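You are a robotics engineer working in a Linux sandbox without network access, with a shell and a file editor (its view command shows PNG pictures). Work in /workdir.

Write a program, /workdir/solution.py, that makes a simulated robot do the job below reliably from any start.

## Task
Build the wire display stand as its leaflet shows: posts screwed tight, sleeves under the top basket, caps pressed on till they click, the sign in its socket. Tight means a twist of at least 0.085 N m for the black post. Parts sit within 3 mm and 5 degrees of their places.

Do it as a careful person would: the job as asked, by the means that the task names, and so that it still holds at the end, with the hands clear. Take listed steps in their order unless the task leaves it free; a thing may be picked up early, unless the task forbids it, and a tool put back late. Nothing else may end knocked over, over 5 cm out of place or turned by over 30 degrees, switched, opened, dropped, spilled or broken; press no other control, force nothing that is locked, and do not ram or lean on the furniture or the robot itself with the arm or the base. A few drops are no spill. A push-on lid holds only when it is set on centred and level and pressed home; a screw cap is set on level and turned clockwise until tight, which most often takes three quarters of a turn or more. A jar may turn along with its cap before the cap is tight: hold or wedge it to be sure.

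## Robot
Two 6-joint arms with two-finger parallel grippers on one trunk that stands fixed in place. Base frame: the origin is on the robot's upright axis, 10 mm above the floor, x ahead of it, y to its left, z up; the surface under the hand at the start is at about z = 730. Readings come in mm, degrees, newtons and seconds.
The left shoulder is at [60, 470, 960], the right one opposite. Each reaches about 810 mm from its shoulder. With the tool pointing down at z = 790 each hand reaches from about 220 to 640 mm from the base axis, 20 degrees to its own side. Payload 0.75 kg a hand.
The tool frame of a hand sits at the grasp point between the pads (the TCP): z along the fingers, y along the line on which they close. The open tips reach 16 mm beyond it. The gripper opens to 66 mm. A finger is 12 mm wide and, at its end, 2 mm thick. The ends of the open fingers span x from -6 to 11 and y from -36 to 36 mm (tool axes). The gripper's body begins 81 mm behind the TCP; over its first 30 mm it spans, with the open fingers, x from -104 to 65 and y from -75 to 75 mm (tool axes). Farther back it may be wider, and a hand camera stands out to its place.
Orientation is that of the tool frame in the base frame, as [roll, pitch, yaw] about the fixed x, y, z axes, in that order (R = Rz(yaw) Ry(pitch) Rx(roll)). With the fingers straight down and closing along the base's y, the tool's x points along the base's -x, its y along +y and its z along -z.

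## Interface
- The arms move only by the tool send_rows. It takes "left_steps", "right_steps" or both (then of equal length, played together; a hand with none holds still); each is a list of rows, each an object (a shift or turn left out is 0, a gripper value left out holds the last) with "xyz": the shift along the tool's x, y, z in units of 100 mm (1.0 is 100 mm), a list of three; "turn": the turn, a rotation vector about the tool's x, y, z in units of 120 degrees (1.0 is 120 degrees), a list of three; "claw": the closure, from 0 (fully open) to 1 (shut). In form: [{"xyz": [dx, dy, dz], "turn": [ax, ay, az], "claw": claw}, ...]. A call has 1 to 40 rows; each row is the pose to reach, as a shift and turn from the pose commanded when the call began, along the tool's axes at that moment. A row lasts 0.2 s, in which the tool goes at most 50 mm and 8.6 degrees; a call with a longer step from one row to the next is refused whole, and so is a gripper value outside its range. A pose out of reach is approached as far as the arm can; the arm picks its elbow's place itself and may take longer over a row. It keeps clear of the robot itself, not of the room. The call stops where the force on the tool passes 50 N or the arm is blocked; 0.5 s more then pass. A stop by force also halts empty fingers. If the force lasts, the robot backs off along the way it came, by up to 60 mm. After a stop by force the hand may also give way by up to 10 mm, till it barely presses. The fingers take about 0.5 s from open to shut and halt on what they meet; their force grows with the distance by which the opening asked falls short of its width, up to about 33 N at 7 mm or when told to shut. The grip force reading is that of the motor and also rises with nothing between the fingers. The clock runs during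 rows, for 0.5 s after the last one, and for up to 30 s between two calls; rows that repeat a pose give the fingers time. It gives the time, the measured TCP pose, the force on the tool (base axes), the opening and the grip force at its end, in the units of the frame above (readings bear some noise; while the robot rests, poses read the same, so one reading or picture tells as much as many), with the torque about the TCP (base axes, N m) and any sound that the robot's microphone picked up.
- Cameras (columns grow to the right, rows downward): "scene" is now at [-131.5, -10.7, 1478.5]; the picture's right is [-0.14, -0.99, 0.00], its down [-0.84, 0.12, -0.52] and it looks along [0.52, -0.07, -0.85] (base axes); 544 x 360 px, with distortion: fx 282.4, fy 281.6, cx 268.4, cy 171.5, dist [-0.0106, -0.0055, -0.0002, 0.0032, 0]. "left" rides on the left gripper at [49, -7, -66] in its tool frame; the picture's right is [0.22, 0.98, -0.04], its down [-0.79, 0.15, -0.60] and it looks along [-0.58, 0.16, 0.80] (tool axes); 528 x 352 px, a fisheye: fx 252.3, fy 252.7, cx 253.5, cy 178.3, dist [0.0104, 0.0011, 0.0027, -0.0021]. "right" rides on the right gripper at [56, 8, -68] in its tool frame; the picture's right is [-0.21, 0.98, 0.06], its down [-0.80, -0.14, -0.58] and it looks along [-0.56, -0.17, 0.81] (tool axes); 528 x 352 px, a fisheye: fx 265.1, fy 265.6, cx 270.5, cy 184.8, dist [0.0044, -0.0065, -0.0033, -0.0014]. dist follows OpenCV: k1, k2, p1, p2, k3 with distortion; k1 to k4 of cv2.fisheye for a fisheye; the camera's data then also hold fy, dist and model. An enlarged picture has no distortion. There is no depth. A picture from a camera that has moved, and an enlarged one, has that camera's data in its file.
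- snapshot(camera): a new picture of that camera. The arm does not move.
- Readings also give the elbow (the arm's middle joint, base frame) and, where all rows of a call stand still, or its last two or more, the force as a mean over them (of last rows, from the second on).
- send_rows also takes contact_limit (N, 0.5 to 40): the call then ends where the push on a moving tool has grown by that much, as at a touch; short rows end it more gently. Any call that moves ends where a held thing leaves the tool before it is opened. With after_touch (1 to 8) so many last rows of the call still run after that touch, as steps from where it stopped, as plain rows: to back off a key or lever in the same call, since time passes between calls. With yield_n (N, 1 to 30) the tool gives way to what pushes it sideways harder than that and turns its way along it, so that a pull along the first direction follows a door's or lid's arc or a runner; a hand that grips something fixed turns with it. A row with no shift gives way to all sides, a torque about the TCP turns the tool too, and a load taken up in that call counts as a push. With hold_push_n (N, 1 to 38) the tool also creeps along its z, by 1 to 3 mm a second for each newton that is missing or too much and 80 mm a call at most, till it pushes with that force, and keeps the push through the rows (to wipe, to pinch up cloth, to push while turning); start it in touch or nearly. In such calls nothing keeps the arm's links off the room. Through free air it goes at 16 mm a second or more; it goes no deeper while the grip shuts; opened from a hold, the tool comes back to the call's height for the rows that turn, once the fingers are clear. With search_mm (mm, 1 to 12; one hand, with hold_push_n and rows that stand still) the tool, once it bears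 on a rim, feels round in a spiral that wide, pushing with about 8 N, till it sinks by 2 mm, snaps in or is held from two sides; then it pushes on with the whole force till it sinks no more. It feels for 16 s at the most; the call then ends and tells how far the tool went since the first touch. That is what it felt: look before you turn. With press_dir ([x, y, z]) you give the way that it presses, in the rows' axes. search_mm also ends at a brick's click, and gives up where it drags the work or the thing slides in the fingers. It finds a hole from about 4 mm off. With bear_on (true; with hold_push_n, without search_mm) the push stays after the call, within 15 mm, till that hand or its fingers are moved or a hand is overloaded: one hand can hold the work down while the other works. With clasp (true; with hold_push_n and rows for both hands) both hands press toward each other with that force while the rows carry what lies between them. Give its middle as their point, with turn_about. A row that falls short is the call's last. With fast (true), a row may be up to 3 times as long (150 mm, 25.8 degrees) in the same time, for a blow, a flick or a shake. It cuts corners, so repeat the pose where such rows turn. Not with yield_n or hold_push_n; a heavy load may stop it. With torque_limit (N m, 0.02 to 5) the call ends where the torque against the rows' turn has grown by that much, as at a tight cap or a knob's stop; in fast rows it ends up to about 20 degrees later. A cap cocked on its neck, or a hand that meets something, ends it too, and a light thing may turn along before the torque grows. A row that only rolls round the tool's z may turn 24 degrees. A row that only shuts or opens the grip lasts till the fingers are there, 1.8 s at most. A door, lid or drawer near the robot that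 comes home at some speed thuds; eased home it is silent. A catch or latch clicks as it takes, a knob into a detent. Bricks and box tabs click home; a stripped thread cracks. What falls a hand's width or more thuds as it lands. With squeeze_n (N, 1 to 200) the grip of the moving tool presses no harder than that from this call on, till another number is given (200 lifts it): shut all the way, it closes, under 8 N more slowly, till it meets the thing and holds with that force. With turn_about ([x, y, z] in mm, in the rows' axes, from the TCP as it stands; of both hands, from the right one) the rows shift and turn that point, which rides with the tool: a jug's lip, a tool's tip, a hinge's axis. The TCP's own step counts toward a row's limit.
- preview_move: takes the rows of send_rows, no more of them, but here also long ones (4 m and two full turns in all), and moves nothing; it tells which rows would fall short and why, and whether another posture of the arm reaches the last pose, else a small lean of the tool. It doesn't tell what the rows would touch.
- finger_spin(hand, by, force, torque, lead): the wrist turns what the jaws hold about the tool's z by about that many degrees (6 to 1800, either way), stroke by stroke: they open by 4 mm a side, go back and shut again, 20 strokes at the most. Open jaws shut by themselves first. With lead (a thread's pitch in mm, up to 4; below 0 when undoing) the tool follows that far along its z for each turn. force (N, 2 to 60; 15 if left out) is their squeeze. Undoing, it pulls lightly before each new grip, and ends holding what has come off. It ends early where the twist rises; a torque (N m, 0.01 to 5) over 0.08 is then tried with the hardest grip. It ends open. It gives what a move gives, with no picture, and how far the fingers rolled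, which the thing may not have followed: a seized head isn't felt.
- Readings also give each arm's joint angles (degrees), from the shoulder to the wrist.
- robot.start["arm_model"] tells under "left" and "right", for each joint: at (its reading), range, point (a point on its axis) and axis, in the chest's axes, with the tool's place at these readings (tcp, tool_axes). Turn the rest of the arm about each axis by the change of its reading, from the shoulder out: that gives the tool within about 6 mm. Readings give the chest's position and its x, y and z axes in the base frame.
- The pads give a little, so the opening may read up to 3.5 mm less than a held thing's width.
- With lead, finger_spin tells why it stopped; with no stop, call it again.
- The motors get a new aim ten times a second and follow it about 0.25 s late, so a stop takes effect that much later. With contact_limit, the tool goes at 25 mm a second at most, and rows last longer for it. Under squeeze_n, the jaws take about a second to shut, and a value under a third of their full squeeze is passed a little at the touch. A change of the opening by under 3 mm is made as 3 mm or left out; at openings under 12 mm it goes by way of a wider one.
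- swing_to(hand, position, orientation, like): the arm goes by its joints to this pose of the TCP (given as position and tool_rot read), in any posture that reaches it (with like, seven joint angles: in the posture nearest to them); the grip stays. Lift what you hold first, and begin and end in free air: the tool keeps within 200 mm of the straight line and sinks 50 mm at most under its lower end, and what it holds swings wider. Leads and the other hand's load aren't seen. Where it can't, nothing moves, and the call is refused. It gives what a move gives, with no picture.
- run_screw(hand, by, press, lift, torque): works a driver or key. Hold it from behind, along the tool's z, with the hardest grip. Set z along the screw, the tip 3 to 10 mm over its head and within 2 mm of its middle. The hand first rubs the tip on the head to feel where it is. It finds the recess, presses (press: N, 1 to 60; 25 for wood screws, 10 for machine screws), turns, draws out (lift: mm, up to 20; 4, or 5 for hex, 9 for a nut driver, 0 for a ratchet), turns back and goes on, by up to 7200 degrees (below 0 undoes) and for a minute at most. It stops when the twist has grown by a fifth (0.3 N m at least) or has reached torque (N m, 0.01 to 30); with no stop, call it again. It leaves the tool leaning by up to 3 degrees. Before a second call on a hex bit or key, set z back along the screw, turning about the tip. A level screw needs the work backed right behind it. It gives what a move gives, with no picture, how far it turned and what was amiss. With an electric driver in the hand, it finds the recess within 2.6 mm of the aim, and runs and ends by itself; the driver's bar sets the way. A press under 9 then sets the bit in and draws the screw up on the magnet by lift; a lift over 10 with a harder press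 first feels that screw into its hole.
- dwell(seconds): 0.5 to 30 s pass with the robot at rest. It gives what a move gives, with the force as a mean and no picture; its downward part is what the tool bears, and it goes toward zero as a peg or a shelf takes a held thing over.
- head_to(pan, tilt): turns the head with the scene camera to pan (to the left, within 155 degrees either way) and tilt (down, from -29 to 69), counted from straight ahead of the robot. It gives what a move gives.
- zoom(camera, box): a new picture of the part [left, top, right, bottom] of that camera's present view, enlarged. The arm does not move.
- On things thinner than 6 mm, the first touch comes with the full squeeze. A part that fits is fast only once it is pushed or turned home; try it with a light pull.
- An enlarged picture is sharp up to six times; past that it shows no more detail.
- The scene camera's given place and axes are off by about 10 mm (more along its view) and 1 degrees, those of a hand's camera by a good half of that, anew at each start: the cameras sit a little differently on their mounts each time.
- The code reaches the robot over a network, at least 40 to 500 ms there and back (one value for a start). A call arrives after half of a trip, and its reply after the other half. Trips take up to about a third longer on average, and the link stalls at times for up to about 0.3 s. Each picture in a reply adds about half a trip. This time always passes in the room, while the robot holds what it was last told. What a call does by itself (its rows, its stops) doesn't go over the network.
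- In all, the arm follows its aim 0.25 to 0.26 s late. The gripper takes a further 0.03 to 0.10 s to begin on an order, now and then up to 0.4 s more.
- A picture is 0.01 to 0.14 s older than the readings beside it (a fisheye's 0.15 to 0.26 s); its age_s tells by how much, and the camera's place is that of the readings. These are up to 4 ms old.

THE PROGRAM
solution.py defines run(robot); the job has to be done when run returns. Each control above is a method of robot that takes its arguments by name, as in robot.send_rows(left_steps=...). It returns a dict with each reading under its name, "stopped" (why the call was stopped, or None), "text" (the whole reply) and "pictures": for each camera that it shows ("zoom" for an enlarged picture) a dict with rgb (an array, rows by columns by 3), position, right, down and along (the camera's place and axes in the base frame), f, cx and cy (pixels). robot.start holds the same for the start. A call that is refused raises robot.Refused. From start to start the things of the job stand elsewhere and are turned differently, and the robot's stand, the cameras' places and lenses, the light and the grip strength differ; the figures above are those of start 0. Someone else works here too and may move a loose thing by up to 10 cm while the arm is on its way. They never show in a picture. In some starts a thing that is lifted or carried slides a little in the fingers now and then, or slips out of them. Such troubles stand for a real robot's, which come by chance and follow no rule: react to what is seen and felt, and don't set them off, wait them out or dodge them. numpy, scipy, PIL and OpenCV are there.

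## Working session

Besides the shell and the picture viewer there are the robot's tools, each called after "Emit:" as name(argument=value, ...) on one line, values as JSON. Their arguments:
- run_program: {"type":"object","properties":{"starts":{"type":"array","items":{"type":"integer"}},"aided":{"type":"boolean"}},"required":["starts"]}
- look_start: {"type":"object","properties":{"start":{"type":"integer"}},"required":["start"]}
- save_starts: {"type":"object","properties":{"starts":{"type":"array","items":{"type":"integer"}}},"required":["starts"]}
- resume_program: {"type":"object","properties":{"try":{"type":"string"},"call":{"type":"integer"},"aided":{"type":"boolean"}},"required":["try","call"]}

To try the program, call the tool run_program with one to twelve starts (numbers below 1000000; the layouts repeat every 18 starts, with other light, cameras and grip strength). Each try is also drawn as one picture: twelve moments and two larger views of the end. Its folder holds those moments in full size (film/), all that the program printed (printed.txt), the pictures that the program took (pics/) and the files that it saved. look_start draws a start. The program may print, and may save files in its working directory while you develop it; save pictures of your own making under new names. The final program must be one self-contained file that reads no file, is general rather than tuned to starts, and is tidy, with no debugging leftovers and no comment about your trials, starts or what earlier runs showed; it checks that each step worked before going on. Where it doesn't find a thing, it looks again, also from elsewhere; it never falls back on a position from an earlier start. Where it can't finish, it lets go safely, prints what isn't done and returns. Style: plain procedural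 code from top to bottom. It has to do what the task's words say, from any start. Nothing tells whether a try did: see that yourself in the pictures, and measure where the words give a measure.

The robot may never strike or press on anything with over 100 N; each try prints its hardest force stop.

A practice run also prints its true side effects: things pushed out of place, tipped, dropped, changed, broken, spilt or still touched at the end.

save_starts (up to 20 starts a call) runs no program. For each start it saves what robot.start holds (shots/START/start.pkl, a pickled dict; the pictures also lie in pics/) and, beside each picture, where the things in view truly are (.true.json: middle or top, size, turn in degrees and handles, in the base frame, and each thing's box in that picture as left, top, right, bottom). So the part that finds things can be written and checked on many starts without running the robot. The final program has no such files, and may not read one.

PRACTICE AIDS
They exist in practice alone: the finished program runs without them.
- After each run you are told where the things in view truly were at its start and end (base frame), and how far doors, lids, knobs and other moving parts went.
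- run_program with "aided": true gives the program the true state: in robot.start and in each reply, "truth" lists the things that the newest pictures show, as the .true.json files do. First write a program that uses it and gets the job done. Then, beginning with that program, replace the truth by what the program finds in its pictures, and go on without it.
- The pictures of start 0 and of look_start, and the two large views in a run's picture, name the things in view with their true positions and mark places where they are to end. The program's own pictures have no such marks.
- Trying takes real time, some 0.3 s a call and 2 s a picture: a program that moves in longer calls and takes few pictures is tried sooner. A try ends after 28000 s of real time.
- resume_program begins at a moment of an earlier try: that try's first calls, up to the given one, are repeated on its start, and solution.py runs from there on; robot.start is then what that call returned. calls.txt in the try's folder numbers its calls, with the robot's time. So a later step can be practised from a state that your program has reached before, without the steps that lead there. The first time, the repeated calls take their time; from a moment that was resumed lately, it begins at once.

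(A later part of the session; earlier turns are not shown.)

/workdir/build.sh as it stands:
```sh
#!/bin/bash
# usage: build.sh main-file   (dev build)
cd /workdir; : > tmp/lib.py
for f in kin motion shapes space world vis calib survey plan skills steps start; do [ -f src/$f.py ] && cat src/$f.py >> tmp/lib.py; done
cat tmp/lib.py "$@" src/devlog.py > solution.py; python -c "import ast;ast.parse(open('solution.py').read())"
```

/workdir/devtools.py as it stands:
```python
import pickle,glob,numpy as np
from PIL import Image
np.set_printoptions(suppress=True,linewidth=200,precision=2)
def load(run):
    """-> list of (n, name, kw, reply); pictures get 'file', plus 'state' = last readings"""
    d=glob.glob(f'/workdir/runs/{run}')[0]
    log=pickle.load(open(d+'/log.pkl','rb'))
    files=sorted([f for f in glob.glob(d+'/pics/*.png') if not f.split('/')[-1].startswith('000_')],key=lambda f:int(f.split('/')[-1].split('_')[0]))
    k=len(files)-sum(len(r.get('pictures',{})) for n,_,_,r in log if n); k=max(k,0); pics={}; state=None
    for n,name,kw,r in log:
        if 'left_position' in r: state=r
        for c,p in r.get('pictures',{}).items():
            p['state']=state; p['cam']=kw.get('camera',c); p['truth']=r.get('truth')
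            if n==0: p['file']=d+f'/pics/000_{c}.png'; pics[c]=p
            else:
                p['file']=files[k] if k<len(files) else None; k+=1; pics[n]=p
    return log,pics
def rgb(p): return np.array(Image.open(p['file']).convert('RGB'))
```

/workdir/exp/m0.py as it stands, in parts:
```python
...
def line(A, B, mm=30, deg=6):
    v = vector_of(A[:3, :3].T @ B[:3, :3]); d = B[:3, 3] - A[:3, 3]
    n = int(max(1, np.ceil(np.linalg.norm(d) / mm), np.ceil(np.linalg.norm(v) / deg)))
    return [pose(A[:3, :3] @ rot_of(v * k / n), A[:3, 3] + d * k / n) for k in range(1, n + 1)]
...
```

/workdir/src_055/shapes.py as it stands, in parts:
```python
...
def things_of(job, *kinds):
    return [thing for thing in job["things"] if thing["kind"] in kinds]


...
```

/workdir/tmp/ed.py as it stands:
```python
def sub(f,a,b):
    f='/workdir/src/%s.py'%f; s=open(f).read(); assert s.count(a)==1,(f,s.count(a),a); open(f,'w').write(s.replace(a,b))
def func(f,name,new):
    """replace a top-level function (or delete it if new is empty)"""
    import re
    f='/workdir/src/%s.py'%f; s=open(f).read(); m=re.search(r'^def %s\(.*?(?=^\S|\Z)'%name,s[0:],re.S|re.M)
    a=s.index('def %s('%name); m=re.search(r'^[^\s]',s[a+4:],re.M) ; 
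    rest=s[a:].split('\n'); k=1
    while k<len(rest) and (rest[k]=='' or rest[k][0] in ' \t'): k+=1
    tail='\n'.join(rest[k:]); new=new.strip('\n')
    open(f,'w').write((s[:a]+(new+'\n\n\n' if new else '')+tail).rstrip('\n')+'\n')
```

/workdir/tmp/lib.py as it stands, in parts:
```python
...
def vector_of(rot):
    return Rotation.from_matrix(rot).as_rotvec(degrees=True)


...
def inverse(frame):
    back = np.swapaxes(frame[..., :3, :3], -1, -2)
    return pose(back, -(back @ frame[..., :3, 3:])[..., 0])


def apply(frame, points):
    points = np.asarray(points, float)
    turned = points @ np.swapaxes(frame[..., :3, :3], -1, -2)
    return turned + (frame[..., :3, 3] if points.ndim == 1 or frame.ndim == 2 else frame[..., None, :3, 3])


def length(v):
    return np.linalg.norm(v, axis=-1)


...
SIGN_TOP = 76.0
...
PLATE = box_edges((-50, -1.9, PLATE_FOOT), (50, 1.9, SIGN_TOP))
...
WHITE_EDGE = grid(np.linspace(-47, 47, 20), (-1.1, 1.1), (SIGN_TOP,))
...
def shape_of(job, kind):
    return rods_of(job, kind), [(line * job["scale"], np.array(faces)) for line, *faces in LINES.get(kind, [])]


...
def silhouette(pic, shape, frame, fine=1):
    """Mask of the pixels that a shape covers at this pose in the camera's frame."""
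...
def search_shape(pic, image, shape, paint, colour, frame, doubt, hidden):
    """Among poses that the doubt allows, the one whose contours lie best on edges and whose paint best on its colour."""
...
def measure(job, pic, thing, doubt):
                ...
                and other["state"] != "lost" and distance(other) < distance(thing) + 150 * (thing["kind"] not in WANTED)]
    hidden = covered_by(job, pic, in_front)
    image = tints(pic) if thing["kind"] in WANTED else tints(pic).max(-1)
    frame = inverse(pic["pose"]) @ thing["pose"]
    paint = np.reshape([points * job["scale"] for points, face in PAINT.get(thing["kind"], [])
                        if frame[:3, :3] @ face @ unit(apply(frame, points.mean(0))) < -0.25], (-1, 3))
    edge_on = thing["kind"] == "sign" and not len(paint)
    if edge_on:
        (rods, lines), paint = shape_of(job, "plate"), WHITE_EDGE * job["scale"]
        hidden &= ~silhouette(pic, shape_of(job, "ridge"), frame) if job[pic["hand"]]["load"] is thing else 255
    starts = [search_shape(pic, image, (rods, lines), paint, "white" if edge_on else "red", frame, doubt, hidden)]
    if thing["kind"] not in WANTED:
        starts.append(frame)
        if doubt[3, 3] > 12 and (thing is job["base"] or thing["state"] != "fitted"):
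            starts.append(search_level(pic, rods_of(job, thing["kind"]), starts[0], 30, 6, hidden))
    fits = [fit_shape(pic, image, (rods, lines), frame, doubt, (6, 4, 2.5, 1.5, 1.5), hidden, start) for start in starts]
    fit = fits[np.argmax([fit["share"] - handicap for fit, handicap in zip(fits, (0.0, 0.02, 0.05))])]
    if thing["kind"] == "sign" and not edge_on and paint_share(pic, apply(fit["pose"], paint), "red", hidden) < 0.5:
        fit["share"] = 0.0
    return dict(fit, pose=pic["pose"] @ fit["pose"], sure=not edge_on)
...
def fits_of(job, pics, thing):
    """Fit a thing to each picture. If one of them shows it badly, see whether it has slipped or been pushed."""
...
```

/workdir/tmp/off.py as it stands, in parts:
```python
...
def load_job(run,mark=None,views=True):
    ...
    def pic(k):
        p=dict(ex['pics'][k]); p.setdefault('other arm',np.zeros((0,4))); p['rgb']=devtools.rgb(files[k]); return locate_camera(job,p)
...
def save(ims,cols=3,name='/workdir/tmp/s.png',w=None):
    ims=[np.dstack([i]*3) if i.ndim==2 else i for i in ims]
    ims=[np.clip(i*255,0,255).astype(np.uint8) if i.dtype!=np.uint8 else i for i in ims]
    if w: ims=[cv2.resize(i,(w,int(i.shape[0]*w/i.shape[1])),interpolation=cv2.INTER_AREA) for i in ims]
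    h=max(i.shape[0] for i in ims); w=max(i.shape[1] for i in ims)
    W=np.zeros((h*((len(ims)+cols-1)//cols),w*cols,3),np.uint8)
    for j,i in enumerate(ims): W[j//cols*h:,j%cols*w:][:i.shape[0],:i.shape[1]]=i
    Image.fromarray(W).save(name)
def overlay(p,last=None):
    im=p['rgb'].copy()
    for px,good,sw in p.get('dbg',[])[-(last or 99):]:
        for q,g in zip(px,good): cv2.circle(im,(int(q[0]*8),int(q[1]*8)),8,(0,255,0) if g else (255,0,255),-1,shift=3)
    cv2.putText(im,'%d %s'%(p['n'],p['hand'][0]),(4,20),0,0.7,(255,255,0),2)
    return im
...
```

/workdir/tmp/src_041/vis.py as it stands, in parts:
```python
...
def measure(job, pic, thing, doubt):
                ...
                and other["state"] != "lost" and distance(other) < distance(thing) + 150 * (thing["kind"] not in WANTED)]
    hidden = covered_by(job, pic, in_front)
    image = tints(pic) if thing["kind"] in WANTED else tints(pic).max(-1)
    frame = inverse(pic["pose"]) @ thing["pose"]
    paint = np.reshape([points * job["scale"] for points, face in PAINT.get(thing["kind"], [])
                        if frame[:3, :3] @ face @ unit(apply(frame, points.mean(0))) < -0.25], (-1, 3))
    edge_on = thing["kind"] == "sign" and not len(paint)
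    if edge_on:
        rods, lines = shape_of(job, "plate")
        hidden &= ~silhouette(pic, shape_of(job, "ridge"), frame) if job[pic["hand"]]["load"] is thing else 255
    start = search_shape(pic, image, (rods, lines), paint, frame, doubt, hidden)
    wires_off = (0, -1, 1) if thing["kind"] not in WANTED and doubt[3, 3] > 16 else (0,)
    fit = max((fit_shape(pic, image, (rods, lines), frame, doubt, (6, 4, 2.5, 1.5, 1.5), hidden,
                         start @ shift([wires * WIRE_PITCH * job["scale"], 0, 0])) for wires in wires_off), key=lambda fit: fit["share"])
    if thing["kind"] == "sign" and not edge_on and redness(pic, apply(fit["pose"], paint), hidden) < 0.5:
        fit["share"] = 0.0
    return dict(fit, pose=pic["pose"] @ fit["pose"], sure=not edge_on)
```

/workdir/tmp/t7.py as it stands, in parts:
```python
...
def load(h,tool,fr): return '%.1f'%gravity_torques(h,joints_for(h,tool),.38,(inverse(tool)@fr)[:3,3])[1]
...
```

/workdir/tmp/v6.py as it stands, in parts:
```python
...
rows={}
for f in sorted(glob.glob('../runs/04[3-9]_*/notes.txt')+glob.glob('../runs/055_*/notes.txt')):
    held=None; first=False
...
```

View /workdir/tmp/s.png

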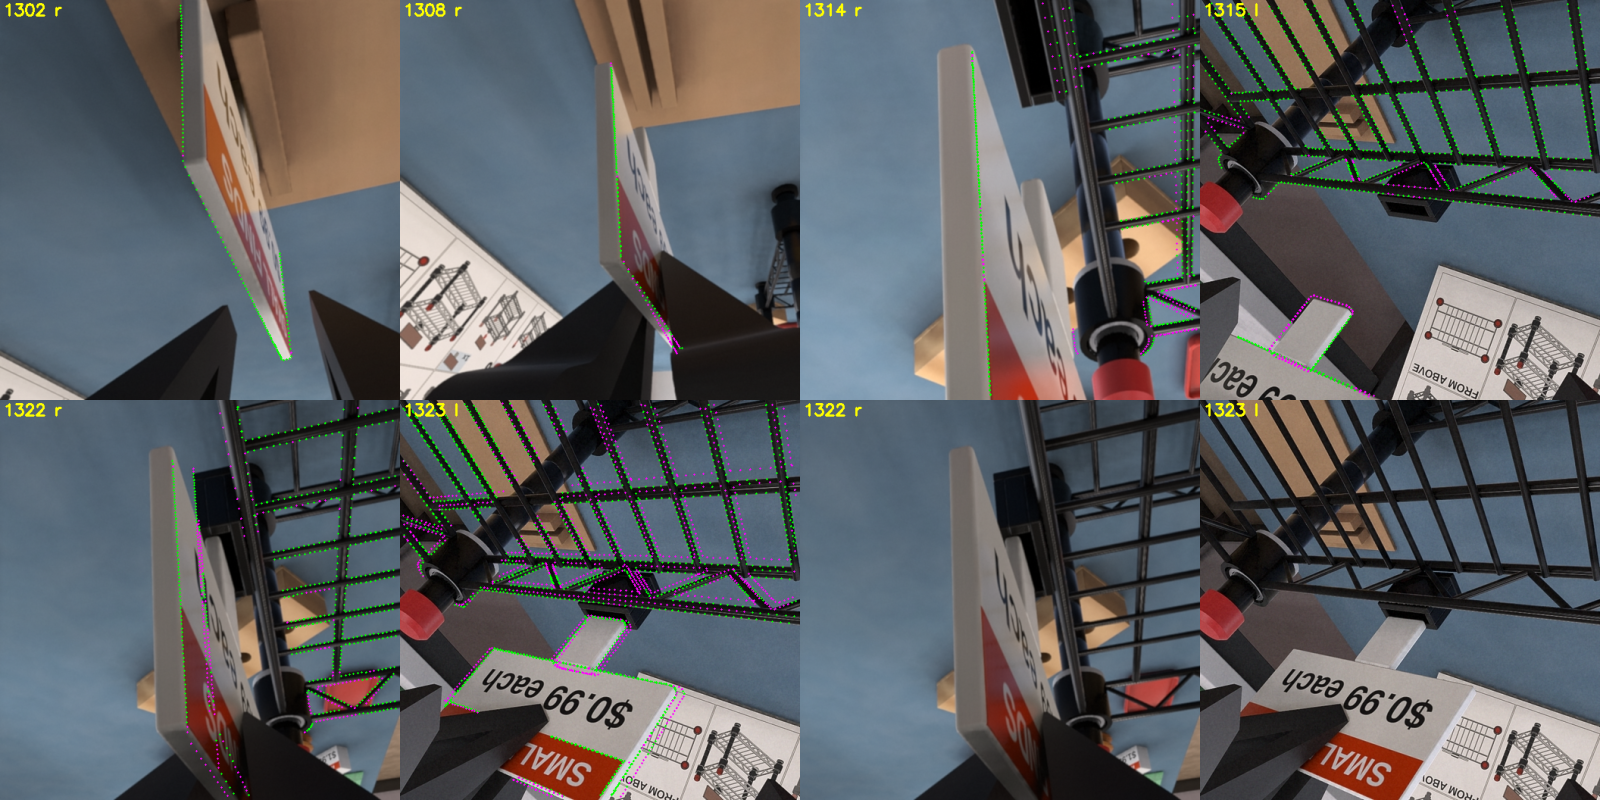

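```bash
cd /workdir && grep -n -i 'plate\|ridge\|WHITE_EDGE\|PAINT\|SOCKET' src/shapes.py src/world.py; sed -n '/^def shape_of/,/^def /p' src/*.py; sed -n '/^def silhouette/,/^def outline/p;/^def visible_outline/,/^def fit_shape/p' src/vis.py; for f in runs/04[3-9]_*/notes.txt runs/05[57]_*/notes.txt; do echo -n "$(echo $f | cut -c6-8,15-17) "; sed -n '/MARK has-sign0/,$p' $f | grep -m1 'fit.* sign' | cut -d' ' -f7- | tr -d '\n'; echo -n " p$(grep -c 'probe sign' $f) "; grep -m1 witness $f | cut -d' ' -f3-; echo; done | grep '\[' | awk '{printf "%s%s",$0,(NR%2?" | ":"\n")}' | tr -s ' '
```

```text
src/shapes.py:18:PLATE_FOOT = 26.0
src/shapes.py:21:SOCKET = np.array([0.0, 67.6, 23.6])
src/shapes.py:68:PLATE = box_edges((-50, -1.9, PLATE_FOOT), (50, 1.9, SIGN_TOP))
src/shapes.py:75:         "plate": [edge for edge in PLATE if edge[0][:, 2].max() == SIGN_TOP],
src/shapes.py:76:         "ridge": [(grid((-50, 50), (-2.7, 2.7), (SIGN_TOP,)), UP, ORIGIN)],
src/shapes.py:77:         "sign": PLATE + BAND + box_edges((-TONGUE, -1.9, 0), (TONGUE, 1.9, PLATE_FOOT))}
src/shapes.py:79:PAINT = {"cap": [(circle(5, 16), UP)],
src/shapes.py:81:WHITE_EDGE = grid(np.linspace(-47, 47, 20), (-1.1, 1.1), (SIGN_TOP,))
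src/world.py:44:             "sign": [(0, 0, 50, 2 + 0.4 * tilt_of(frame), 0, PLATE_FOOT, SIGN_TOP), (0, 0, TONGUE, 2, 0, 0, PLATE_FOOT)],
def shape_of(job, kind):
    return rods_of(job, kind), [(line * job["scale"], np.array(faces)) for line, *faces in LINES.get(kind, [])]


def things_of(job, *kinds):
def silhouette(pic, shape, frame, fine=1):
    """Mask of the pixels that a shape covers at this pose in the camera's frame."""
    mask = np.zeros(np.array(pic["rgb"].shape[:2]) * fine, np.uint8)
    rods = moved(frame, shape[0])
    pieces = [apply(frame, np.linspace(line[:-1], line[1:], 5).reshape(-1, 3)) for line, _ in shape[1]]
    _, across, toward = circle_axes(rods)
    turn = np.linspace(0, 2 * np.pi, 28, endpoint=False)[:, None]
    for one, ring in zip(rods, across[:, None] * np.cos(turn) + toward[:, None] * np.sin(turn)):
        t = np.linspace(0, 1, 2 + int(length(one[3:6] - one[:3]) / 30))[:, None, None]
        points = one[:3] + t * (one[3:6] - one[:3]) + ring * (one[6] + t * (one[7] - one[6]))
        pieces += list(np.hstack([points[:-1], points[1:]]))
    for points in pieces:
        if points[:, 2].min() > 5:
            pixels = np.round(((project(pic, points) + 0.5) * fine - 0.5) * 8).astype(np.int32)
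            cv2.fillConvexPoly(mask, cv2.convexHull(pixels), 255, shift=3)
    return mask


def outline(pic, rods):
def visible_outline(pic, shape, frame, hidden):
    """The points of a shape's contour and of its faces' edges that are in view, with tangents and normals."""
    pieces = [np.zeros((3, 0, 3))]
    if len(shape[0]):
        contour = np.array(outline(pic, moved(frame, shape[0])))
        pixels, out, _ = contour_pixels(pic, *contour)
        own = silhouette(pic, shape, frame, 2)
        pieces.append(contour[:, np.all([sample(own, (pixels + gap * out) * 2 + 0.5) < 100 for gap in (1.5, 3.0)], axis=0)])
    for line, faces in shape[1]:
        line = apply(frame, line)
        for first, last in zip(line, line[1:]):
            if np.sum(faces @ frame[:3, :3].T @ unit(first) < (-0.12 if len(shape[0]) else 0.0)) == 1:
                count = 1 + int(length(project(pic, last) - project(pic, first)) / 5)
                points = first + (last - first) * (np.arange(count)[:, None] + 0.5) / count
                tangents = np.tile(unit(last - first), (count, 1))
                pieces.append(np.array([points, tangents, unit(np.cross(points, tangents))]))
    contour = np.concatenate(pieces, axis=1)
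    pixels, out, _ = contour_pixels(pic, *contour)
    keep = (contour[0, :, 2] > 15) & np.all((pixels > 4) & (pixels < np.array(hidden.shape[::-1]) - 5), axis=1)
    return contour[:, keep & (sample(hidden, pixels + 2 * out) < 100) & (sample(hidden, pixels - out) < 100)]


def find_edges(pic, image, points, tangents, normals, reach, contrast=0.03):
    """For each contour point, the plane through the camera and the nearest edge, and that edge's strength.

    In an image with one channel an edge is a rise outward; with more channels it is any change.
    """
    pixels, out, gain = contour_pixels(pic, points, tangents, normals)
    steps = np.arange(-np.ceil(reach) - 1.5, np.ceil(reach) + 1.6, 0.5)
    profile = sample(image, pixels[:, None] + steps[:, None] * out[:, None])
    rise = (profile[:, 4:] + profile[:, 3:-1] - profile[:, 1:-3] - profile[:, :-4]) / 3
    rise = length(rise) if rise.ndim == 3 else rise
    before, here, after = rise[:, :-2], rise[:, 1:-1], rise[:, 2:]
    peak = (here >= before) & (here > after) & (here > contrast)
    best = np.argmax(peak * np.sqrt(np.abs(here)) * np.exp(-0.5 * (steps[3:-3] / (0.8 * reach)) ** 2), axis=1)
    row = np.arange(len(points))
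    a, b, c = before[row, best], here[row, best], after[row, best]
    offset = steps[3:-3][best] + 0.25 * np.clip((a - c) / np.minimum(a - 2 * b + c, -1e-9), -1, 1)
    planes = unit(np.cross(rays(pic, pixels + offset[:, None] * out), tangents))
    planes *= (np.sign(np.sum(planes * normals, axis=1)) * gain)[:, None]
    return planes, peak[row, best] * np.clip(b / (3 * contrast), 0, 1)


def fit_shape(pic, image, shape, frame, doubt, reaches, hidden=None, start=None):
043100 0.66 185 [-0.75 -0.42 -0.38] [ 0.58 -0.29 -0.11] p1 [0.78 0.47 1.64] | 043101 0.85 218 [-0.38 -0.09 0.29] [ 0.18 -0.17 0.34] p1 [-0.11 0.67 0.06]
04392/ 0.93 305 [ 0.35 -0.6 0.23] [ 0.75 0.19 -0.46] p1 [0.26 1.3 0.32] | 04393/ 0.87 177 [ 0.06 -0.23 0.19] [ 0.66 -0.52 0.76] p1 [-0.15 1.02 1.52]
04394/ 0.84 215 [-0.53 -0.19 -0.24] [ 0.67 -0.63 0.14] p2 [0.01 1.66 1.32] | 04395/ 0.73 145 [-0.48 -0.31 -0.25] [-0.5 -0.11 0.05] p1 [-0.61 1.31 1.01]
04396/ 0.91 161 [ 0.04 0.07 -0.11] [ 2.31 -0.05 0.18] p0 | 044102 0.74 178 [-0.26 -0.86 0.21] [ 1.17 0.33 -0.46] p1 [-0.27 0.94 0.37]
044103 0.88 169 [ 0.37 -0.3 -0.46] [-0.09 -1.38 -1.59] p1 [-0.87 1.19 -0.08] | 044104 0.62 168 [-0.3 -0.5 0.14] [0.79 0.2 0.08] p1 [ 0.69 1.35 -0.49]
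044107 0.78 149 [-0.68 -0.71 -0.34] [ 0.63 -0.47 -0.01] p1 [ 0.36 -0.09 0.68] | 044109 0.96 85 [2.19 1.07 0.08] [-1.28 2.92 -0.81] p1 [0.46 0.69 0.02]
044114 0.74 192 [ 0.03 -0.45 -0.05] [ 1.03 0.59 -0.07] p10 [-0.19 0.56 0.6 ] | 044115 0.78 184 [-0.09 -0.33 0.56] [0.79 0.23 0.23] p1 [-0.42 0.52 1.18]
044116 0.81 338 [ 3.16 0.29 -0.17] [-0.47 4.12 1.12] p22 [ 1.25 7.06 -3.27] | 044117 0.91 136 [-0.01 -0.83 0.54] [1.16 0.31 0.17] p1 [-1.33 0.29 0.3 ]
045110 0.90 119 [ 0.09 -0.89 0.45] [1.65 0.46 0.67] p1 [0.05 1.07 0.18] | 045111 0.91 79 [-0.16 0.25 -0.63] [-0.5 0.04 0.35] p1 [-0.05 0.86 -0.05]
045112 0.86 81 [-0.1 -0.44 -0.38] [ 0.05 -0.05 0.68] p1 [ 0.67 0.62 -0.01] | 045113 0.77 59 [-0.21 -0.78 -0.3 ] [-2.08 -2.13 -3.65] p3 [-0.14 0.6 -0.11]
045118 0.67 55 [ 0.19 0.5 -1.69] [-1.97 -1.64 -0.53] p4 [ 1.09 1.62 -0.26] | 045119 0.64 43 [ 0.05 0.17 -0.27] [-3.63 -1.34 -3.36] p1 [0.77 1.04 0.18]
045120 0.73 71 [-0.32 0.25 -2.12] [-1.57 -2.5 0.13] p1 [ 1.2 0.49 -0.65] | 045123 0.72 62 [ 0.33 0.85 -1.93] [-2.2 -1.29 -0.1 ] p3 [-0.24 0.63 0.18]
045124 0.89 102 [-0.06 -0.51 -0.3 ] [ 0.69 -0.08 -0.37] p1 [ 1.52 0.72 -0.5 ] | 045126 1.00 105 [ 0.36 -0.91 0.51] [0.96 0.07 0.3 ] p2 [0.34 2.76 2.31]
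045133 0.81 67 [-0.2 -1.03 -0.38] [-2.5 -2.05 -3.39] p1 [0.15 1.11 0.75] | 045134 0.69 68 [0.05 0.01 0.03] [ 0.09 -0.28 -0.23] p2 [-0.48 0.75 0.22]
046128 0.97 62 [-0.14 -0.24 0.07] [ 0.28 -0.16 -0.26] p2 [ 0.16 -0.01 0.21] | 046132 0.68 70 [ 0.21 -0.23 -1.08] [-0.69 -1.81 -0.95] p8 [-0.07 1.02 0.62]
046135 0.95 94 [-0.01 0.46 0.03] [-0.4 -0.36 -0.02] p2 [0.5 1.16 0.04] | 046139 0.87 48 [-0.02 0.03 0.19] [-0.76 -2.29 0.05] p1 [-0.69 1.49 -0.16]
046140 0.98 48 [ 1.01 0.43 -0.49] [ 0.46 1. -0.44] p5 [-0.23 0.78 -0.1 ] | 046142 0.69 59 [-0.16 -0.39 0.06] [-2.33 -1.6 -3.77] p1 [-0.74 -0.45 1.07]
046143 0.73 72 [-0.03 -0.36 -0.42] [-3.22 -1.36 -3.08] p1 [0.02 0.01 0.38] | 046144 0.70 75 [ 0.05 -0.03 -1.77] [-1.41 -1.48 -0.05] p1 [0.78 1.3 0.12]
046152 0.71 84 [-0.05 -0.02 0.1 ] [0.08 0.02 0. ] p2 [ 1.37 1.35 -0.28] | 047127 1.00 31 [ 0.29 -0.45 0.09] [0.05 0.28 0.35] p1 [0.79 0.65 0.28]
047137 0.81 70 [-0.27 -0.76 -0.43] [-1.95 -2.87 -3.46] p6 [-0.22 0.2 0.55] | 047151 0.57 47 [ 0.44 0.69 -1.53] [-1.88 -1.31 -0.84] p1 [ 1.45 1.72 -0.45]
047153 0.97 56 [-0.02 -0.49 -0.16] [-5.57 -0.83 -7.62] p6 [0.22 1.08 0.41] | 047154 0.98 88 [0.06 0.05 0.07] [ 0.12 -0.03 -0.31] p1 [ 0.42 1.18 -0.04]
047155 0.98 95 [-0.18 0.18 -0.04] [-0.09 -0.29 -0.21] p1 [-0.5 0.13 0.07] | 047157 0.92 54 [1.06 0.14 0.02] [-0.13 -1.99 0.81] p1 [-0.53 2.24 -0.22]
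047159 0.79 74 [-0.08 -0.73 -0.48] [-2.64 -2.2 -3.81] p1 [-0.32 0.81 0.89] | 048140 0.92 96 [-0.13 0.16 -0.19] [-0.18 -0.43 -0.46] p1 [-0.09 1.83 -0.08]
048156 0.87 67 [-0.27 -2.75 -1.52] [-0.62 -2.45 2.65] p1 [ 0.34 0.47 -0.18] | 048160 0.97 86 [ 0.23 -0.07 0.39] [-0.02 0.07 0.29] p1 [-0.24 -0.51 0.71]
048161 0.63 63 [-0.12 0.09 -0.22] [-3.58 -1.87 -3.98] p8 [-0.06 1.12 0.37] | 048162 0.28 24 [ 0.04 -5.26 -2.9 ] [ 4.38 -4.41 1.69] p1 [0.32 0.46 0.54]
048163 1.00 25 [-0.13 -0.85 -0.3 ] [-0.68 -0.38 0.6 ] p1 [ 0.63 0.57 -0.13] | 048164 0.93 124 [ 0.5 -0.63 -0.6 ] [ 0.33 0.44 -0.04] p1 [-0.73 1.4 0.33]
048165 0.91 63 [-0.47 -1.48 -0.59] [-2.81 -1.59 1.88] p2 [-0.39 0.2 1.64] | 048166 0.75 149 [ 0.34 -0.09 0.91] [-0.44 0.67 0.61] p1 [-0.54 0.38 0.16]
048167 0.89 102 [-0.02 -0.4 0.19] [0.7 0.14 0.16] p1 [-0.54 0.23 0.47] | 048168 0.61 61 [-0.12 0.53 -1.62] [-1.67 -2.71 -0.72] p2 [0.53 2.11 0.43]
049158 0.76 50 [-0.24 -0.16 -1.61] [-1.25 -2.43 -0.08] p3 [ 1.12 1.24 -0.16] | 049163 1.00 40 [-0.18 -0.44 -0.29] [-0.87 -0.53 0.46] p1 [-0.41 -0.09 0.85]
049171 0.69 66 [-0.46 -0.07 0.3 ] [ 0.21 -0.78 -0.58] p1 [-0.04 0.73 -0.27] | 049172 0.71 65 [-0.13 -0.34 -0.09] [-2.84 -1.65 -3.65] p1 [-0.08 0.24 1.04]
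049173 0.56 44 [ 0.19 0.75 -1.76] [-1.98 -1.87 -0.61] p8 [0.36 1.53 0.25] | 049174 0.70 65 [-0.25 -0.05 -0.25] [-0.04 -0.52 0.1 ] p1 [ 0.25 0.26 -0.32]
049175 0.94 51 [ 0.75 0.07 -0.12] [ 2.17 -1.5 0.33] p1 [-0.63 1.19 -0.16] | 049176 0.87 46 [-0.27 1.93 -0.48] [-5.36 -1.3 1.11] p1 [-0.61 1.22 -0.03]
049177 0.93 99 [-0.32 0.15 -0.39] [ 0.06 -0.21 -0.56] p1 [0.7 0.59 0.32] | 049178 0.98 47 [0.04 0.13 0.42] [ -1.81 -2.11 -20.96] p0 
055170 0.81 106 [0.01 0.11 0.07] [ 0.28 -0.01 0.02] p1 [ 0.53 -0.07 0.82] | 055180 0.89 78 [-0.93 -1.96 -1.22] [ 0.35 -1.77 2.73] p2 [ 2.33 1.08 -0.5 ]
055181 0.98 48 [-0.34 -1.57 0.27] [-0.12 -0.78 1.16] p2 [0.21 0.13 0.24] | 055182 0.90 123 [-0.21 -1.21 0.27] [1.9 0.03 0.96] p1 [0.2 1.1 0.16]
055183 0.94 84 [ 0.16 -0.35 0.1 ] [ 0.45 0.05 -0.15] p1 [ 0.54 2.38 -0.4 ] | 055187 0.91 77 [ 0.01 -0.5 -0.06] [ 0.44 -0.12 0.01] p1 [-0.53 0.28 -0.03]
055188 0.99 168 [ 0.06 0.4 -0.25] [ 0.26 0.08 -1.19] p1 [ 0.7 0.66 -0.02] | 055190 0.91 85 [-0.4 -0.35 -0.3 ] [ 0.08 -0.55 0.1 ] p2 [-0.53 1.52 2.37]
055194 0.77 53 [ 0.23 -0.15 -1.99] [-0.67 -1.61 0.43] p6 [0.54 1.97 2.04] | 055196 0.70 67 [-0.21 -0.65 0.03] [-2.36 -1.6 -3.54] p5 [0.99 0.25 0.1 ]
055205 0.73 60 [-0.09 -0.76 -0.44] [-3.5 -1.33 -2.2 ] p9 [ 1.96 0.67 -0.77] | 057179 0.97 77 [ 0. 0.18 -0.08] [-0.23 -0.35 -0.3 ] p1 [0.44 0.81 0.65]
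057184 0.80 65 [-0.19 -0.48 -0.81] [-2.98 -2.59 -2.63] p12 [ 0.52 3.93 -1.01] | 057185 0.98 79 [ 0.05 -0.56 -0.09] [ 0.48 -0.18 0.19] p1 [-0.04 0.65 0.07]
057189 0.63 62 [ 0.09 0.85 -1.82] [-1.6 -2.09 -0.52] p1 [ 0.98 0.49 -0.28] | 057191 0.95 79 [-0.18 -1. -0.16] [-1.58 -1.66 -3.95] p1 [ 0.25 0.66 -0.2 ]
057192 0.61 52 [-0.4 0.84 -0.12] [-1.07 -0.73 -0.28] p1 [ 0.73 0.18 -0.24] | 057193 0.89 55 [ 0.36 0.37 -0.04] [-3.02 -0.48 0.63] p1 [-0.27 2.28 -0.32]
057195 0.94 86 [ 0.07 -0.38 -0.03] [ 0.5 0.06 -0.19] p1 [0.24 1.04 2.55] | 057197 0.88 81 [-0.32 -0.75 -0.41] [-2.79 -2.92 -3.39] p8 [0.53 0.99 0.28]
057198 0.85 71 [-0.34 -1.38 -0.33] [-1.54 -2.39 -3.64] p1 [ 0.11 0.84 -0.37] | 057199 0.94 88 [ 0.01 0.05 -0.13] [-0.02 -0.19 -0.05] p1 [0.15 2.18 4.35]
```

```bash
cd /workdir && sed -n '/^def box_edges/,/^WHITE_EDGE/p' src/shapes.py; cd tmp; cat > v9.py <<'EOF'
# collect held-sign pictures
from off import *
import re
out=[]
for f in sorted(glob.glob('../runs/04[3-9]_*/notes.txt')+glob.glob('../runs/05[57]_*/notes.txt')):
    t=open(f).read()
    if 'MARK has-sign0' not in t: continue
    m=re.search(r'fit (\d+) sign',t[t.rindex('MARK has-sign0'):])
    if not m: continue
    run=f.split('/')[2]; k=int(m.group(1))
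    try:
        job=load_job(run,'has-sign0',False); pic=job['pic'](k)
    except Exception as e: print(run,e); continue
    sign=things_of(job,'sign')[0]
    if job[pic['hand']]['load'] is not sign: continue
    for key in ('log','ex','pic'): del job[key]
    pic.pop('dbg',None); pic.pop('tints',None)
    sign['pose']=pic['tool']@sign['held']
    out.append((run,job,pic))
pickle.dump(out,open('held.pkl','wb')); print(len(out))
EOF
python v9.py; ls -la held.pkl
```

```text
def box_edges(low, high):
    """The twelve edges of a box, each with the ways that the faces on both sides of it look."""
    middle, half = np.add(low, high) / 2, np.subtract(high, low) / 2
    return [(middle + half * (one * first + other * second + np.outer((-1, 1), along)), one * first, other * second)
            for along, first, second in (np.roll(np.eye(3), k, axis=0) for k in range(3)) for one, other in grid((-1, 1), (-1, 1))]


PLATE = box_edges((-50, -1.9, PLATE_FOOT), (50, 1.9, SIGN_TOP))
BAND = [(grid((-49.6, 49.6), (2 * side,), (BAND_FOOT, SIGN_TOP - 0.4))[[0, 1, 3, 2, 0]], [0, side, 0], ORIGIN) for side in (1, -1)]

# Lines of points that show where just one of the two faces beside them looks toward the camera.
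LINES = {"post": [(circle(6.94, POST_LENGTH), UP, ORIGIN)],
         "sleeve": [(circle(8.42, SLEEVE_TOP), UP, ORIGIN), (circle(8.42, 0), -UP, ORIGIN)],
         "cap": [(circle(8, CAP_TOP), UP, ORIGIN), (circle(8.2, 0), -UP, ORIGIN)],
         "plate": [edge for edge in PLATE if edge[0][:, 2].max() == SIGN_TOP],
         "ridge": [(grid((-50, 50), (-2.7, 2.7), (SIGN_TOP,)), UP, ORIGIN)],
         "sign": PLATE + BAND + box_edges((-TONGUE, -1.9, 0), (TONGUE, 1.9, PLATE_FOOT))}
# Points that are red, and the way that their face looks.
PAINT = {"cap": [(circle(5, 16), UP)],
         "sign": [(grid(np.linspace(-47, 47, 20), (2 * side,), (59.3, 73.7)), [0, side, 0]) for side in (1, -1)]}
WHITE_EDGE = grid(np.linspace(-47, 47, 20), (-1.1, 1.1), (SIGN_TOP,))
77
-rw-r--r-- 1 agent agent 173716832 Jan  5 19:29 held.pkl
```

```bash
cd /workdir && ./build.sh >/dev/null; cd tmp; cat > v10.py <<'EOF'
from off import *
D=pickle.load(open('held.pkl','rb')); ims=[]; R=[]
want=sys.argv[1].split(',') if len(sys.argv)>1 else None
for i,(run,job,pic) in enumerate(D):
    name=run[:3]+run[9:]
    if want and name not in want: continue
    sign=things_of(job,'sign')[0]; job['verbose']=0; pic['dbg']=[]
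    before=sign['pose']; cam=apply(inverse(before),pic['pose'][:3,3])
    fit=fits_of(job,[pic],sign)[0]
    ch=inverse(before)@fit['pose']; near=np.array([50*np.sign(cam[0]),0,76])*job['scale']
    d=apply(ch,near)-near
    R.append([fit['share'],*d,*vector_of(ch[:3,:3]),*ch[:3,3]])
    if want or abs(d[1])>1.2 or length(d)>2.5 or fit['share']<0.6: print(name,pic['hand'][0],'cam y %.1f'%cam[1],'%.2f'%fit['share'],int(fit['count']),len(pic['dbg']),d,vector_of(ch[:3,:3]))
    if want: pic['n']=int(name[3:]); ims.append(overlay(pic,1))
R=np.array(R); print(np.median(R,0)); print(R.std(0))
if want: save(ims,4,w=420)
EOF
python v10.py | tail -2; python v10.py 045113,045118,045120,046139,047153,048162,049176,044116
```

```text
[ 0.85 -0.56 -0.42 -0.35 -0.03 -0.16 -0.22 -0.44 -0.73 -0.19]
[0.14 1.56 1.51 1.88 0.26 0.87 0.74 1.6  1.08 1.75]
044116 r cam y -5.7 0.88 121 1 [-0.16 -0.06  0.89] [-0.37  0.23 -0.15]
045113 r cam y -16.3 0.77 59 2 [-3.07 -2.1  -3.01] [-0.21 -0.78 -0.3 ]
045118 r cam y -16.3 0.67 55 2 [-1.35 -3.32 -0.96] [ 0.19  0.5  -1.69]
045120 r cam y -12.0 0.73 71 2 [-1.28 -3.84 -0.07] [-0.32  0.25 -2.12]
047153 r cam y -15.6 0.97 56 3 [-6.19 -0.94 -7.21] [-0.02 -0.49 -0.16]
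048162 r cam y -6.6 0.28 24 3 [-2.6  -6.73  5.79] [ 0.04 -5.26 -2.9 ]
049176 r cam y -18.0 0.87 46 2 [-2.86 -1.37 -0.6 ] [-0.27  1.93 -0.48]
[ 0.77 -2.6  -2.1  -0.6  -0.21  0.23 -0.48 -1.97 -1.64  0.13]
[0.21 1.79 2.07 3.64 0.19 2.1  1.03 3.09 1.23 3.12]
```

View /workdir/tmp/s.png

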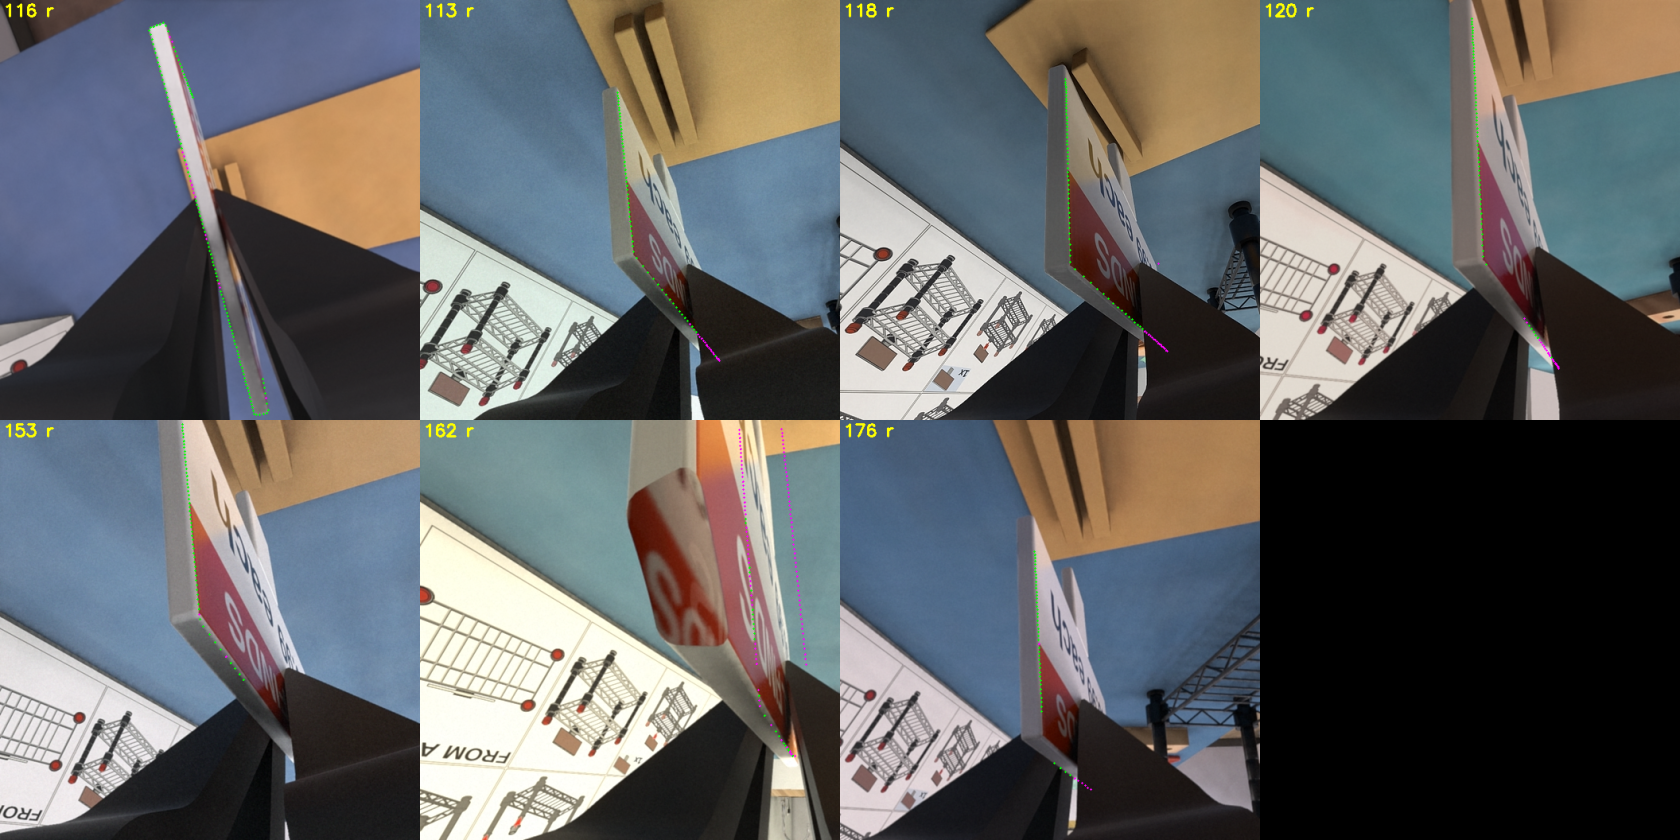

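```bash
cd /workdir/tmp; sed -n '/^def tints/,/^def moved/p' ../src/vis.py; cat > e3.py <<'EOF'
from ed import *
sub('shapes','''         "plate": [edge for edge in PLATE if edge[0][:, 2].max() == SIGN_TOP],
''','''         "plate": [(line, *np.multiply(faces, [1, line[:, 2].max() < SIGN_TOP, 1])) for line, *faces in PLATE],
''')
EOF
python e3.py; cd ..; ./build.sh >/dev/null; cd tmp; python v10.py
```

```text
def tints(pic):
    """The picture's colours as shares of the blue table's, which takes out exposure and colour cast."""
    if "tints" not in pic:
        colours = cv2.GaussianBlur(pic["rgb"].astype(np.float32), (0, 0), 0.6) + 2
        some = colours[::4, ::4][pic["hidden"][::4, ::4] == 0]
        blue = some[(some[:, 2] > 1.14 * some[:, 0]) & (some[:, 2] > 0.9 * some[:, 1]) & (some[:, 2] > 62)]
        if len(blue) < 0.03 * len(some):
            blue = np.percentile(some, 85, axis=0, keepdims=True) * [0.45, 0.6, 0.8]
        pic["tints"] = colours / np.percentile(blue, 60, axis=0).astype(np.float32)
    return pic["tints"]


def is_red(colours, least):
    red, green, blue = np.moveaxis(np.log(colours), -1, 0)
    return (red - green + 0.5 * np.maximum(blue - green, -0.9) > least) & (red > -0.3)


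# ---------------------------------------------------------------- fitting shapes made of round rods to pictures

def moved(frame, rods):
043100 r cam y -12.9 0.72 170 2 [ 0.44 -0.15  4.12] [-0.92 -1.46 -0.58]
044102 r cam y -15.5 0.59 123 2 [-0.26  0.79  4.93] [-0.52 -1.88 -1.03]
044104 r cam y -19.5 0.75 176 2 [-0.04  0.42  5.74] [-1.33 -2.36 -0.33]
045113 r cam y -16.3 0.62 104 2 [-1.02  0.78  4.54] [-0.48 -1.6  -0.89]
045118 r cam y -16.3 0.76 155 1 [-1.1   0.27  3.44] [-1.22 -2.17 -0.51]
046132 r cam y -13.7 0.74 182 2 [-0.97  0.65  4.71] [-0.88 -2.34  0.13]
046142 r cam y -18.0 0.49 86 3 [-1.01  1.02  4.19] [-0.55 -1.07 -0.74]
046143 r cam y -16.5 0.62 135 2 [-0.07 -0.19  3.61] [-0.15 -0.49 -1.32]
046144 r cam y -15.6 0.76 197 1 [-0.32 -0.05  3.93] [-0.97 -1.66 -0.45]
047151 r cam y -18.5 0.74 143 2 [ 0.11 -0.17  4.44] [-0.86 -1.58  0.06]
048162 r cam y -6.6 0.51 110 2 [-1.8  -3.39  3.69] [ 0.46 -2.24 -2.07]
049171 r cam y -4.1 0.55 121 2 [ 0.14 -1.26  0.36] [-0.05 -0.59 -0.56]
049172 r cam y -16.2 0.68 144 2 [-0.64  0.53  4.92] [-1.33 -2.05 -0.3 ]
049173 r cam y -14.7 0.64 115 2 [-0.68 -0.11  5.13] [-1.07 -1.55 -0.1 ]
049174 r cam y -3.5 0.72 177 2 [ 2.1  -0.74  1.24] [-0.51 -0.42 -0.69]
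049176 r cam y -18.0 0.83 151 2 [ 5.41 -0.32 -0.8 ] [-0.33  1.88 -0.28]
049178 r cam y -14.8 0.72 151 2 [-0.07  0.68  7.98] [-1.47 -2.18  0.01]
055180 r cam y -20.7 0.82 223 1 [-0.11  0.5   2.7 ] [-0.39 -1.09  0.32]
055196 r cam y -19.4 0.71 157 2 [-1.14  0.87  4.54] [-1.36 -2.39 -0.01]
057184 r cam y -14.3 0.56 106 2 [-1.08 -0.07  0.48] [ 0.09  0.48 -0.95]
057191 r cam y -15.1 0.74 170 2 [1.03 0.02 2.38] [ 0.17 -0.29  0.66]
057192 r cam y -20.0 0.64 109 2 [3.78 0.97 2.88] [ 0.54  2.41 -0.08]
[ 0.83 -0.07 -0.15  0.69 -0.04 -0.32 -0.08  0.58 -0.24  0.78]
[0.12 0.98 0.59 1.86 0.5  0.91 0.45 0.99 0.6  1.37]
```

```bash
cd /workdir/tmp; python v10.py 045113,045118,044104,046142,049178,057184,049176,057192 >/dev/null
```

```text
(no output)
```

View /workdir/tmp/s.png

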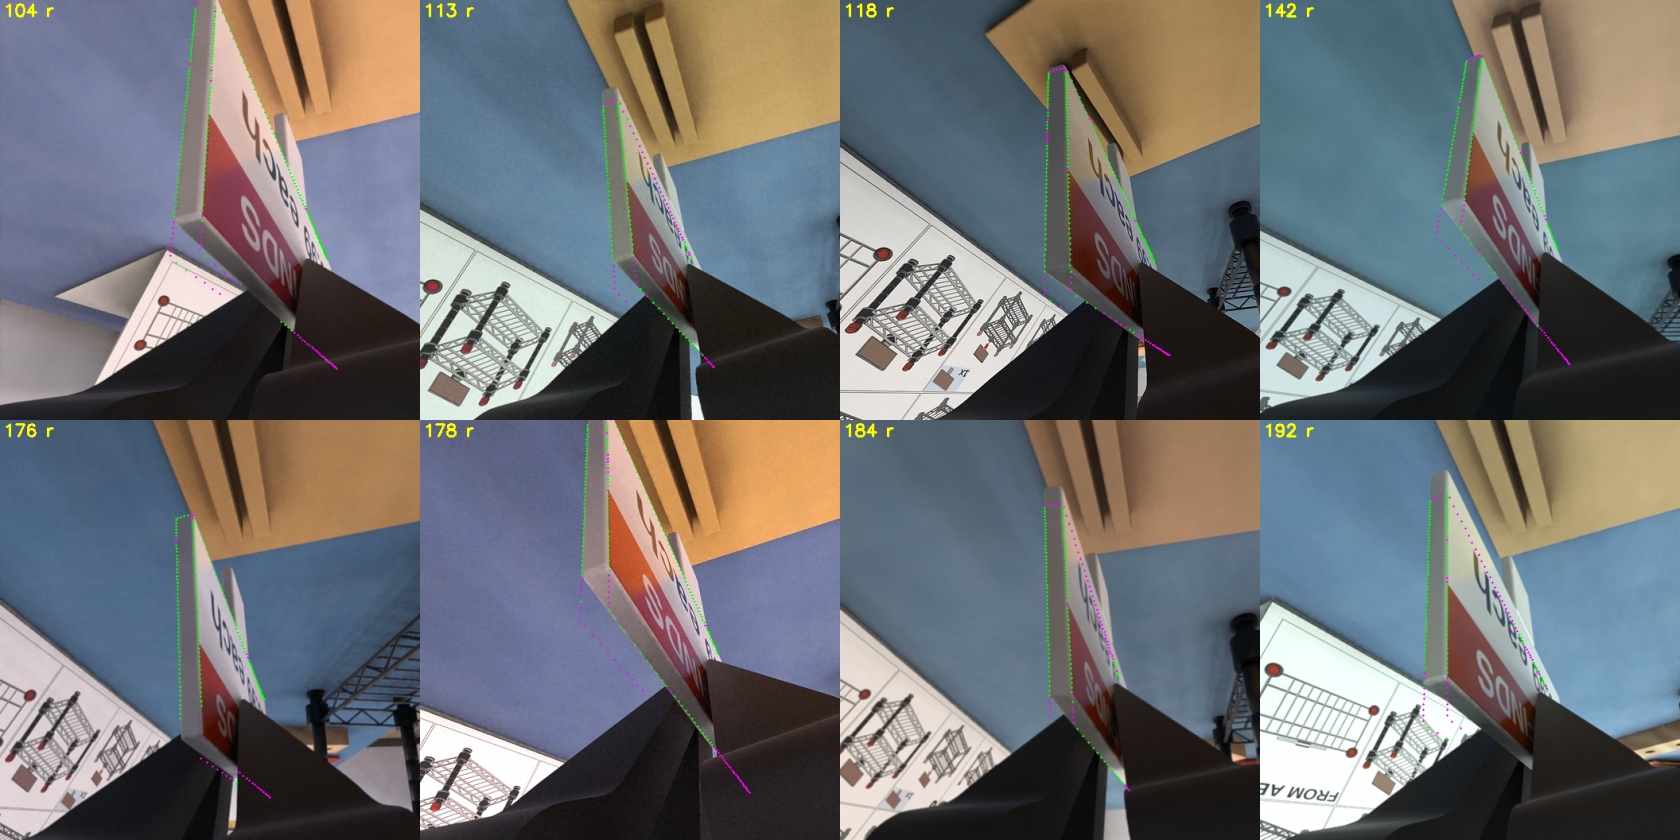

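```bash
cd /workdir/tmp; cat > e4.py <<'EOF'
from ed import *
sub('vis','''        (rods, lines), paint = shape_of(job, "plate"), WHITE_EDGE * job["scale"]
        hidden &= ~silhouette(pic, shape_of(job, "ridge"), frame) if job[pic["hand"]]["load"] is thing else 255
    starts = [search_shape(pic, image, (rods, lines), paint, "white" if edge_on else "red", frame, doubt, hidden)]
''','''        rods, lines = shape_of(job, "plate")
        if job[pic["hand"]]["load"] is thing and abs(inverse(frame)[1, 3]) < 9:
            hidden &= ~silhouette(pic, shape_of(job, "ridge"), frame)
    starts = [search_shape(pic, image, (rods, lines), paint, "red", frame, doubt, hidden)]
''')
EOF
python e4.py; cd ..; ./build.sh >/dev/null; cd tmp; python v10.py
```

```text
049171 r cam y -4.1 0.87 188 1 [ 2.09 -0.37 -2.8 ] [-0.15  1.55  0.06]
049174 r cam y -3.5 0.81 190 2 [ 3.99 -1.06  2.55] [-0.25 -0.41 -0.74]
049176 r cam y -18.0 0.80 126 1 [ 3.09  0.36 -1.38] [-0.83  0.11 -0.65]
057192 r cam y -20.0 0.92 172 1 [ 3.91  0.78 -3.03] [0.31 2.13 0.52]
[ 0.92  0.12 -0.19  0.29  0.13  0.06  0.07  0.17 -0.05  0.48]
[0.06 0.91 0.37 0.89 0.3  0.57 0.34 0.91 0.39 0.69]
```

```bash
cd /workdir/tmp; python v10.py 049171,049174,049176,057192,048162,057184,044109,046140 >/dev/null
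```

```text
(no output)
```

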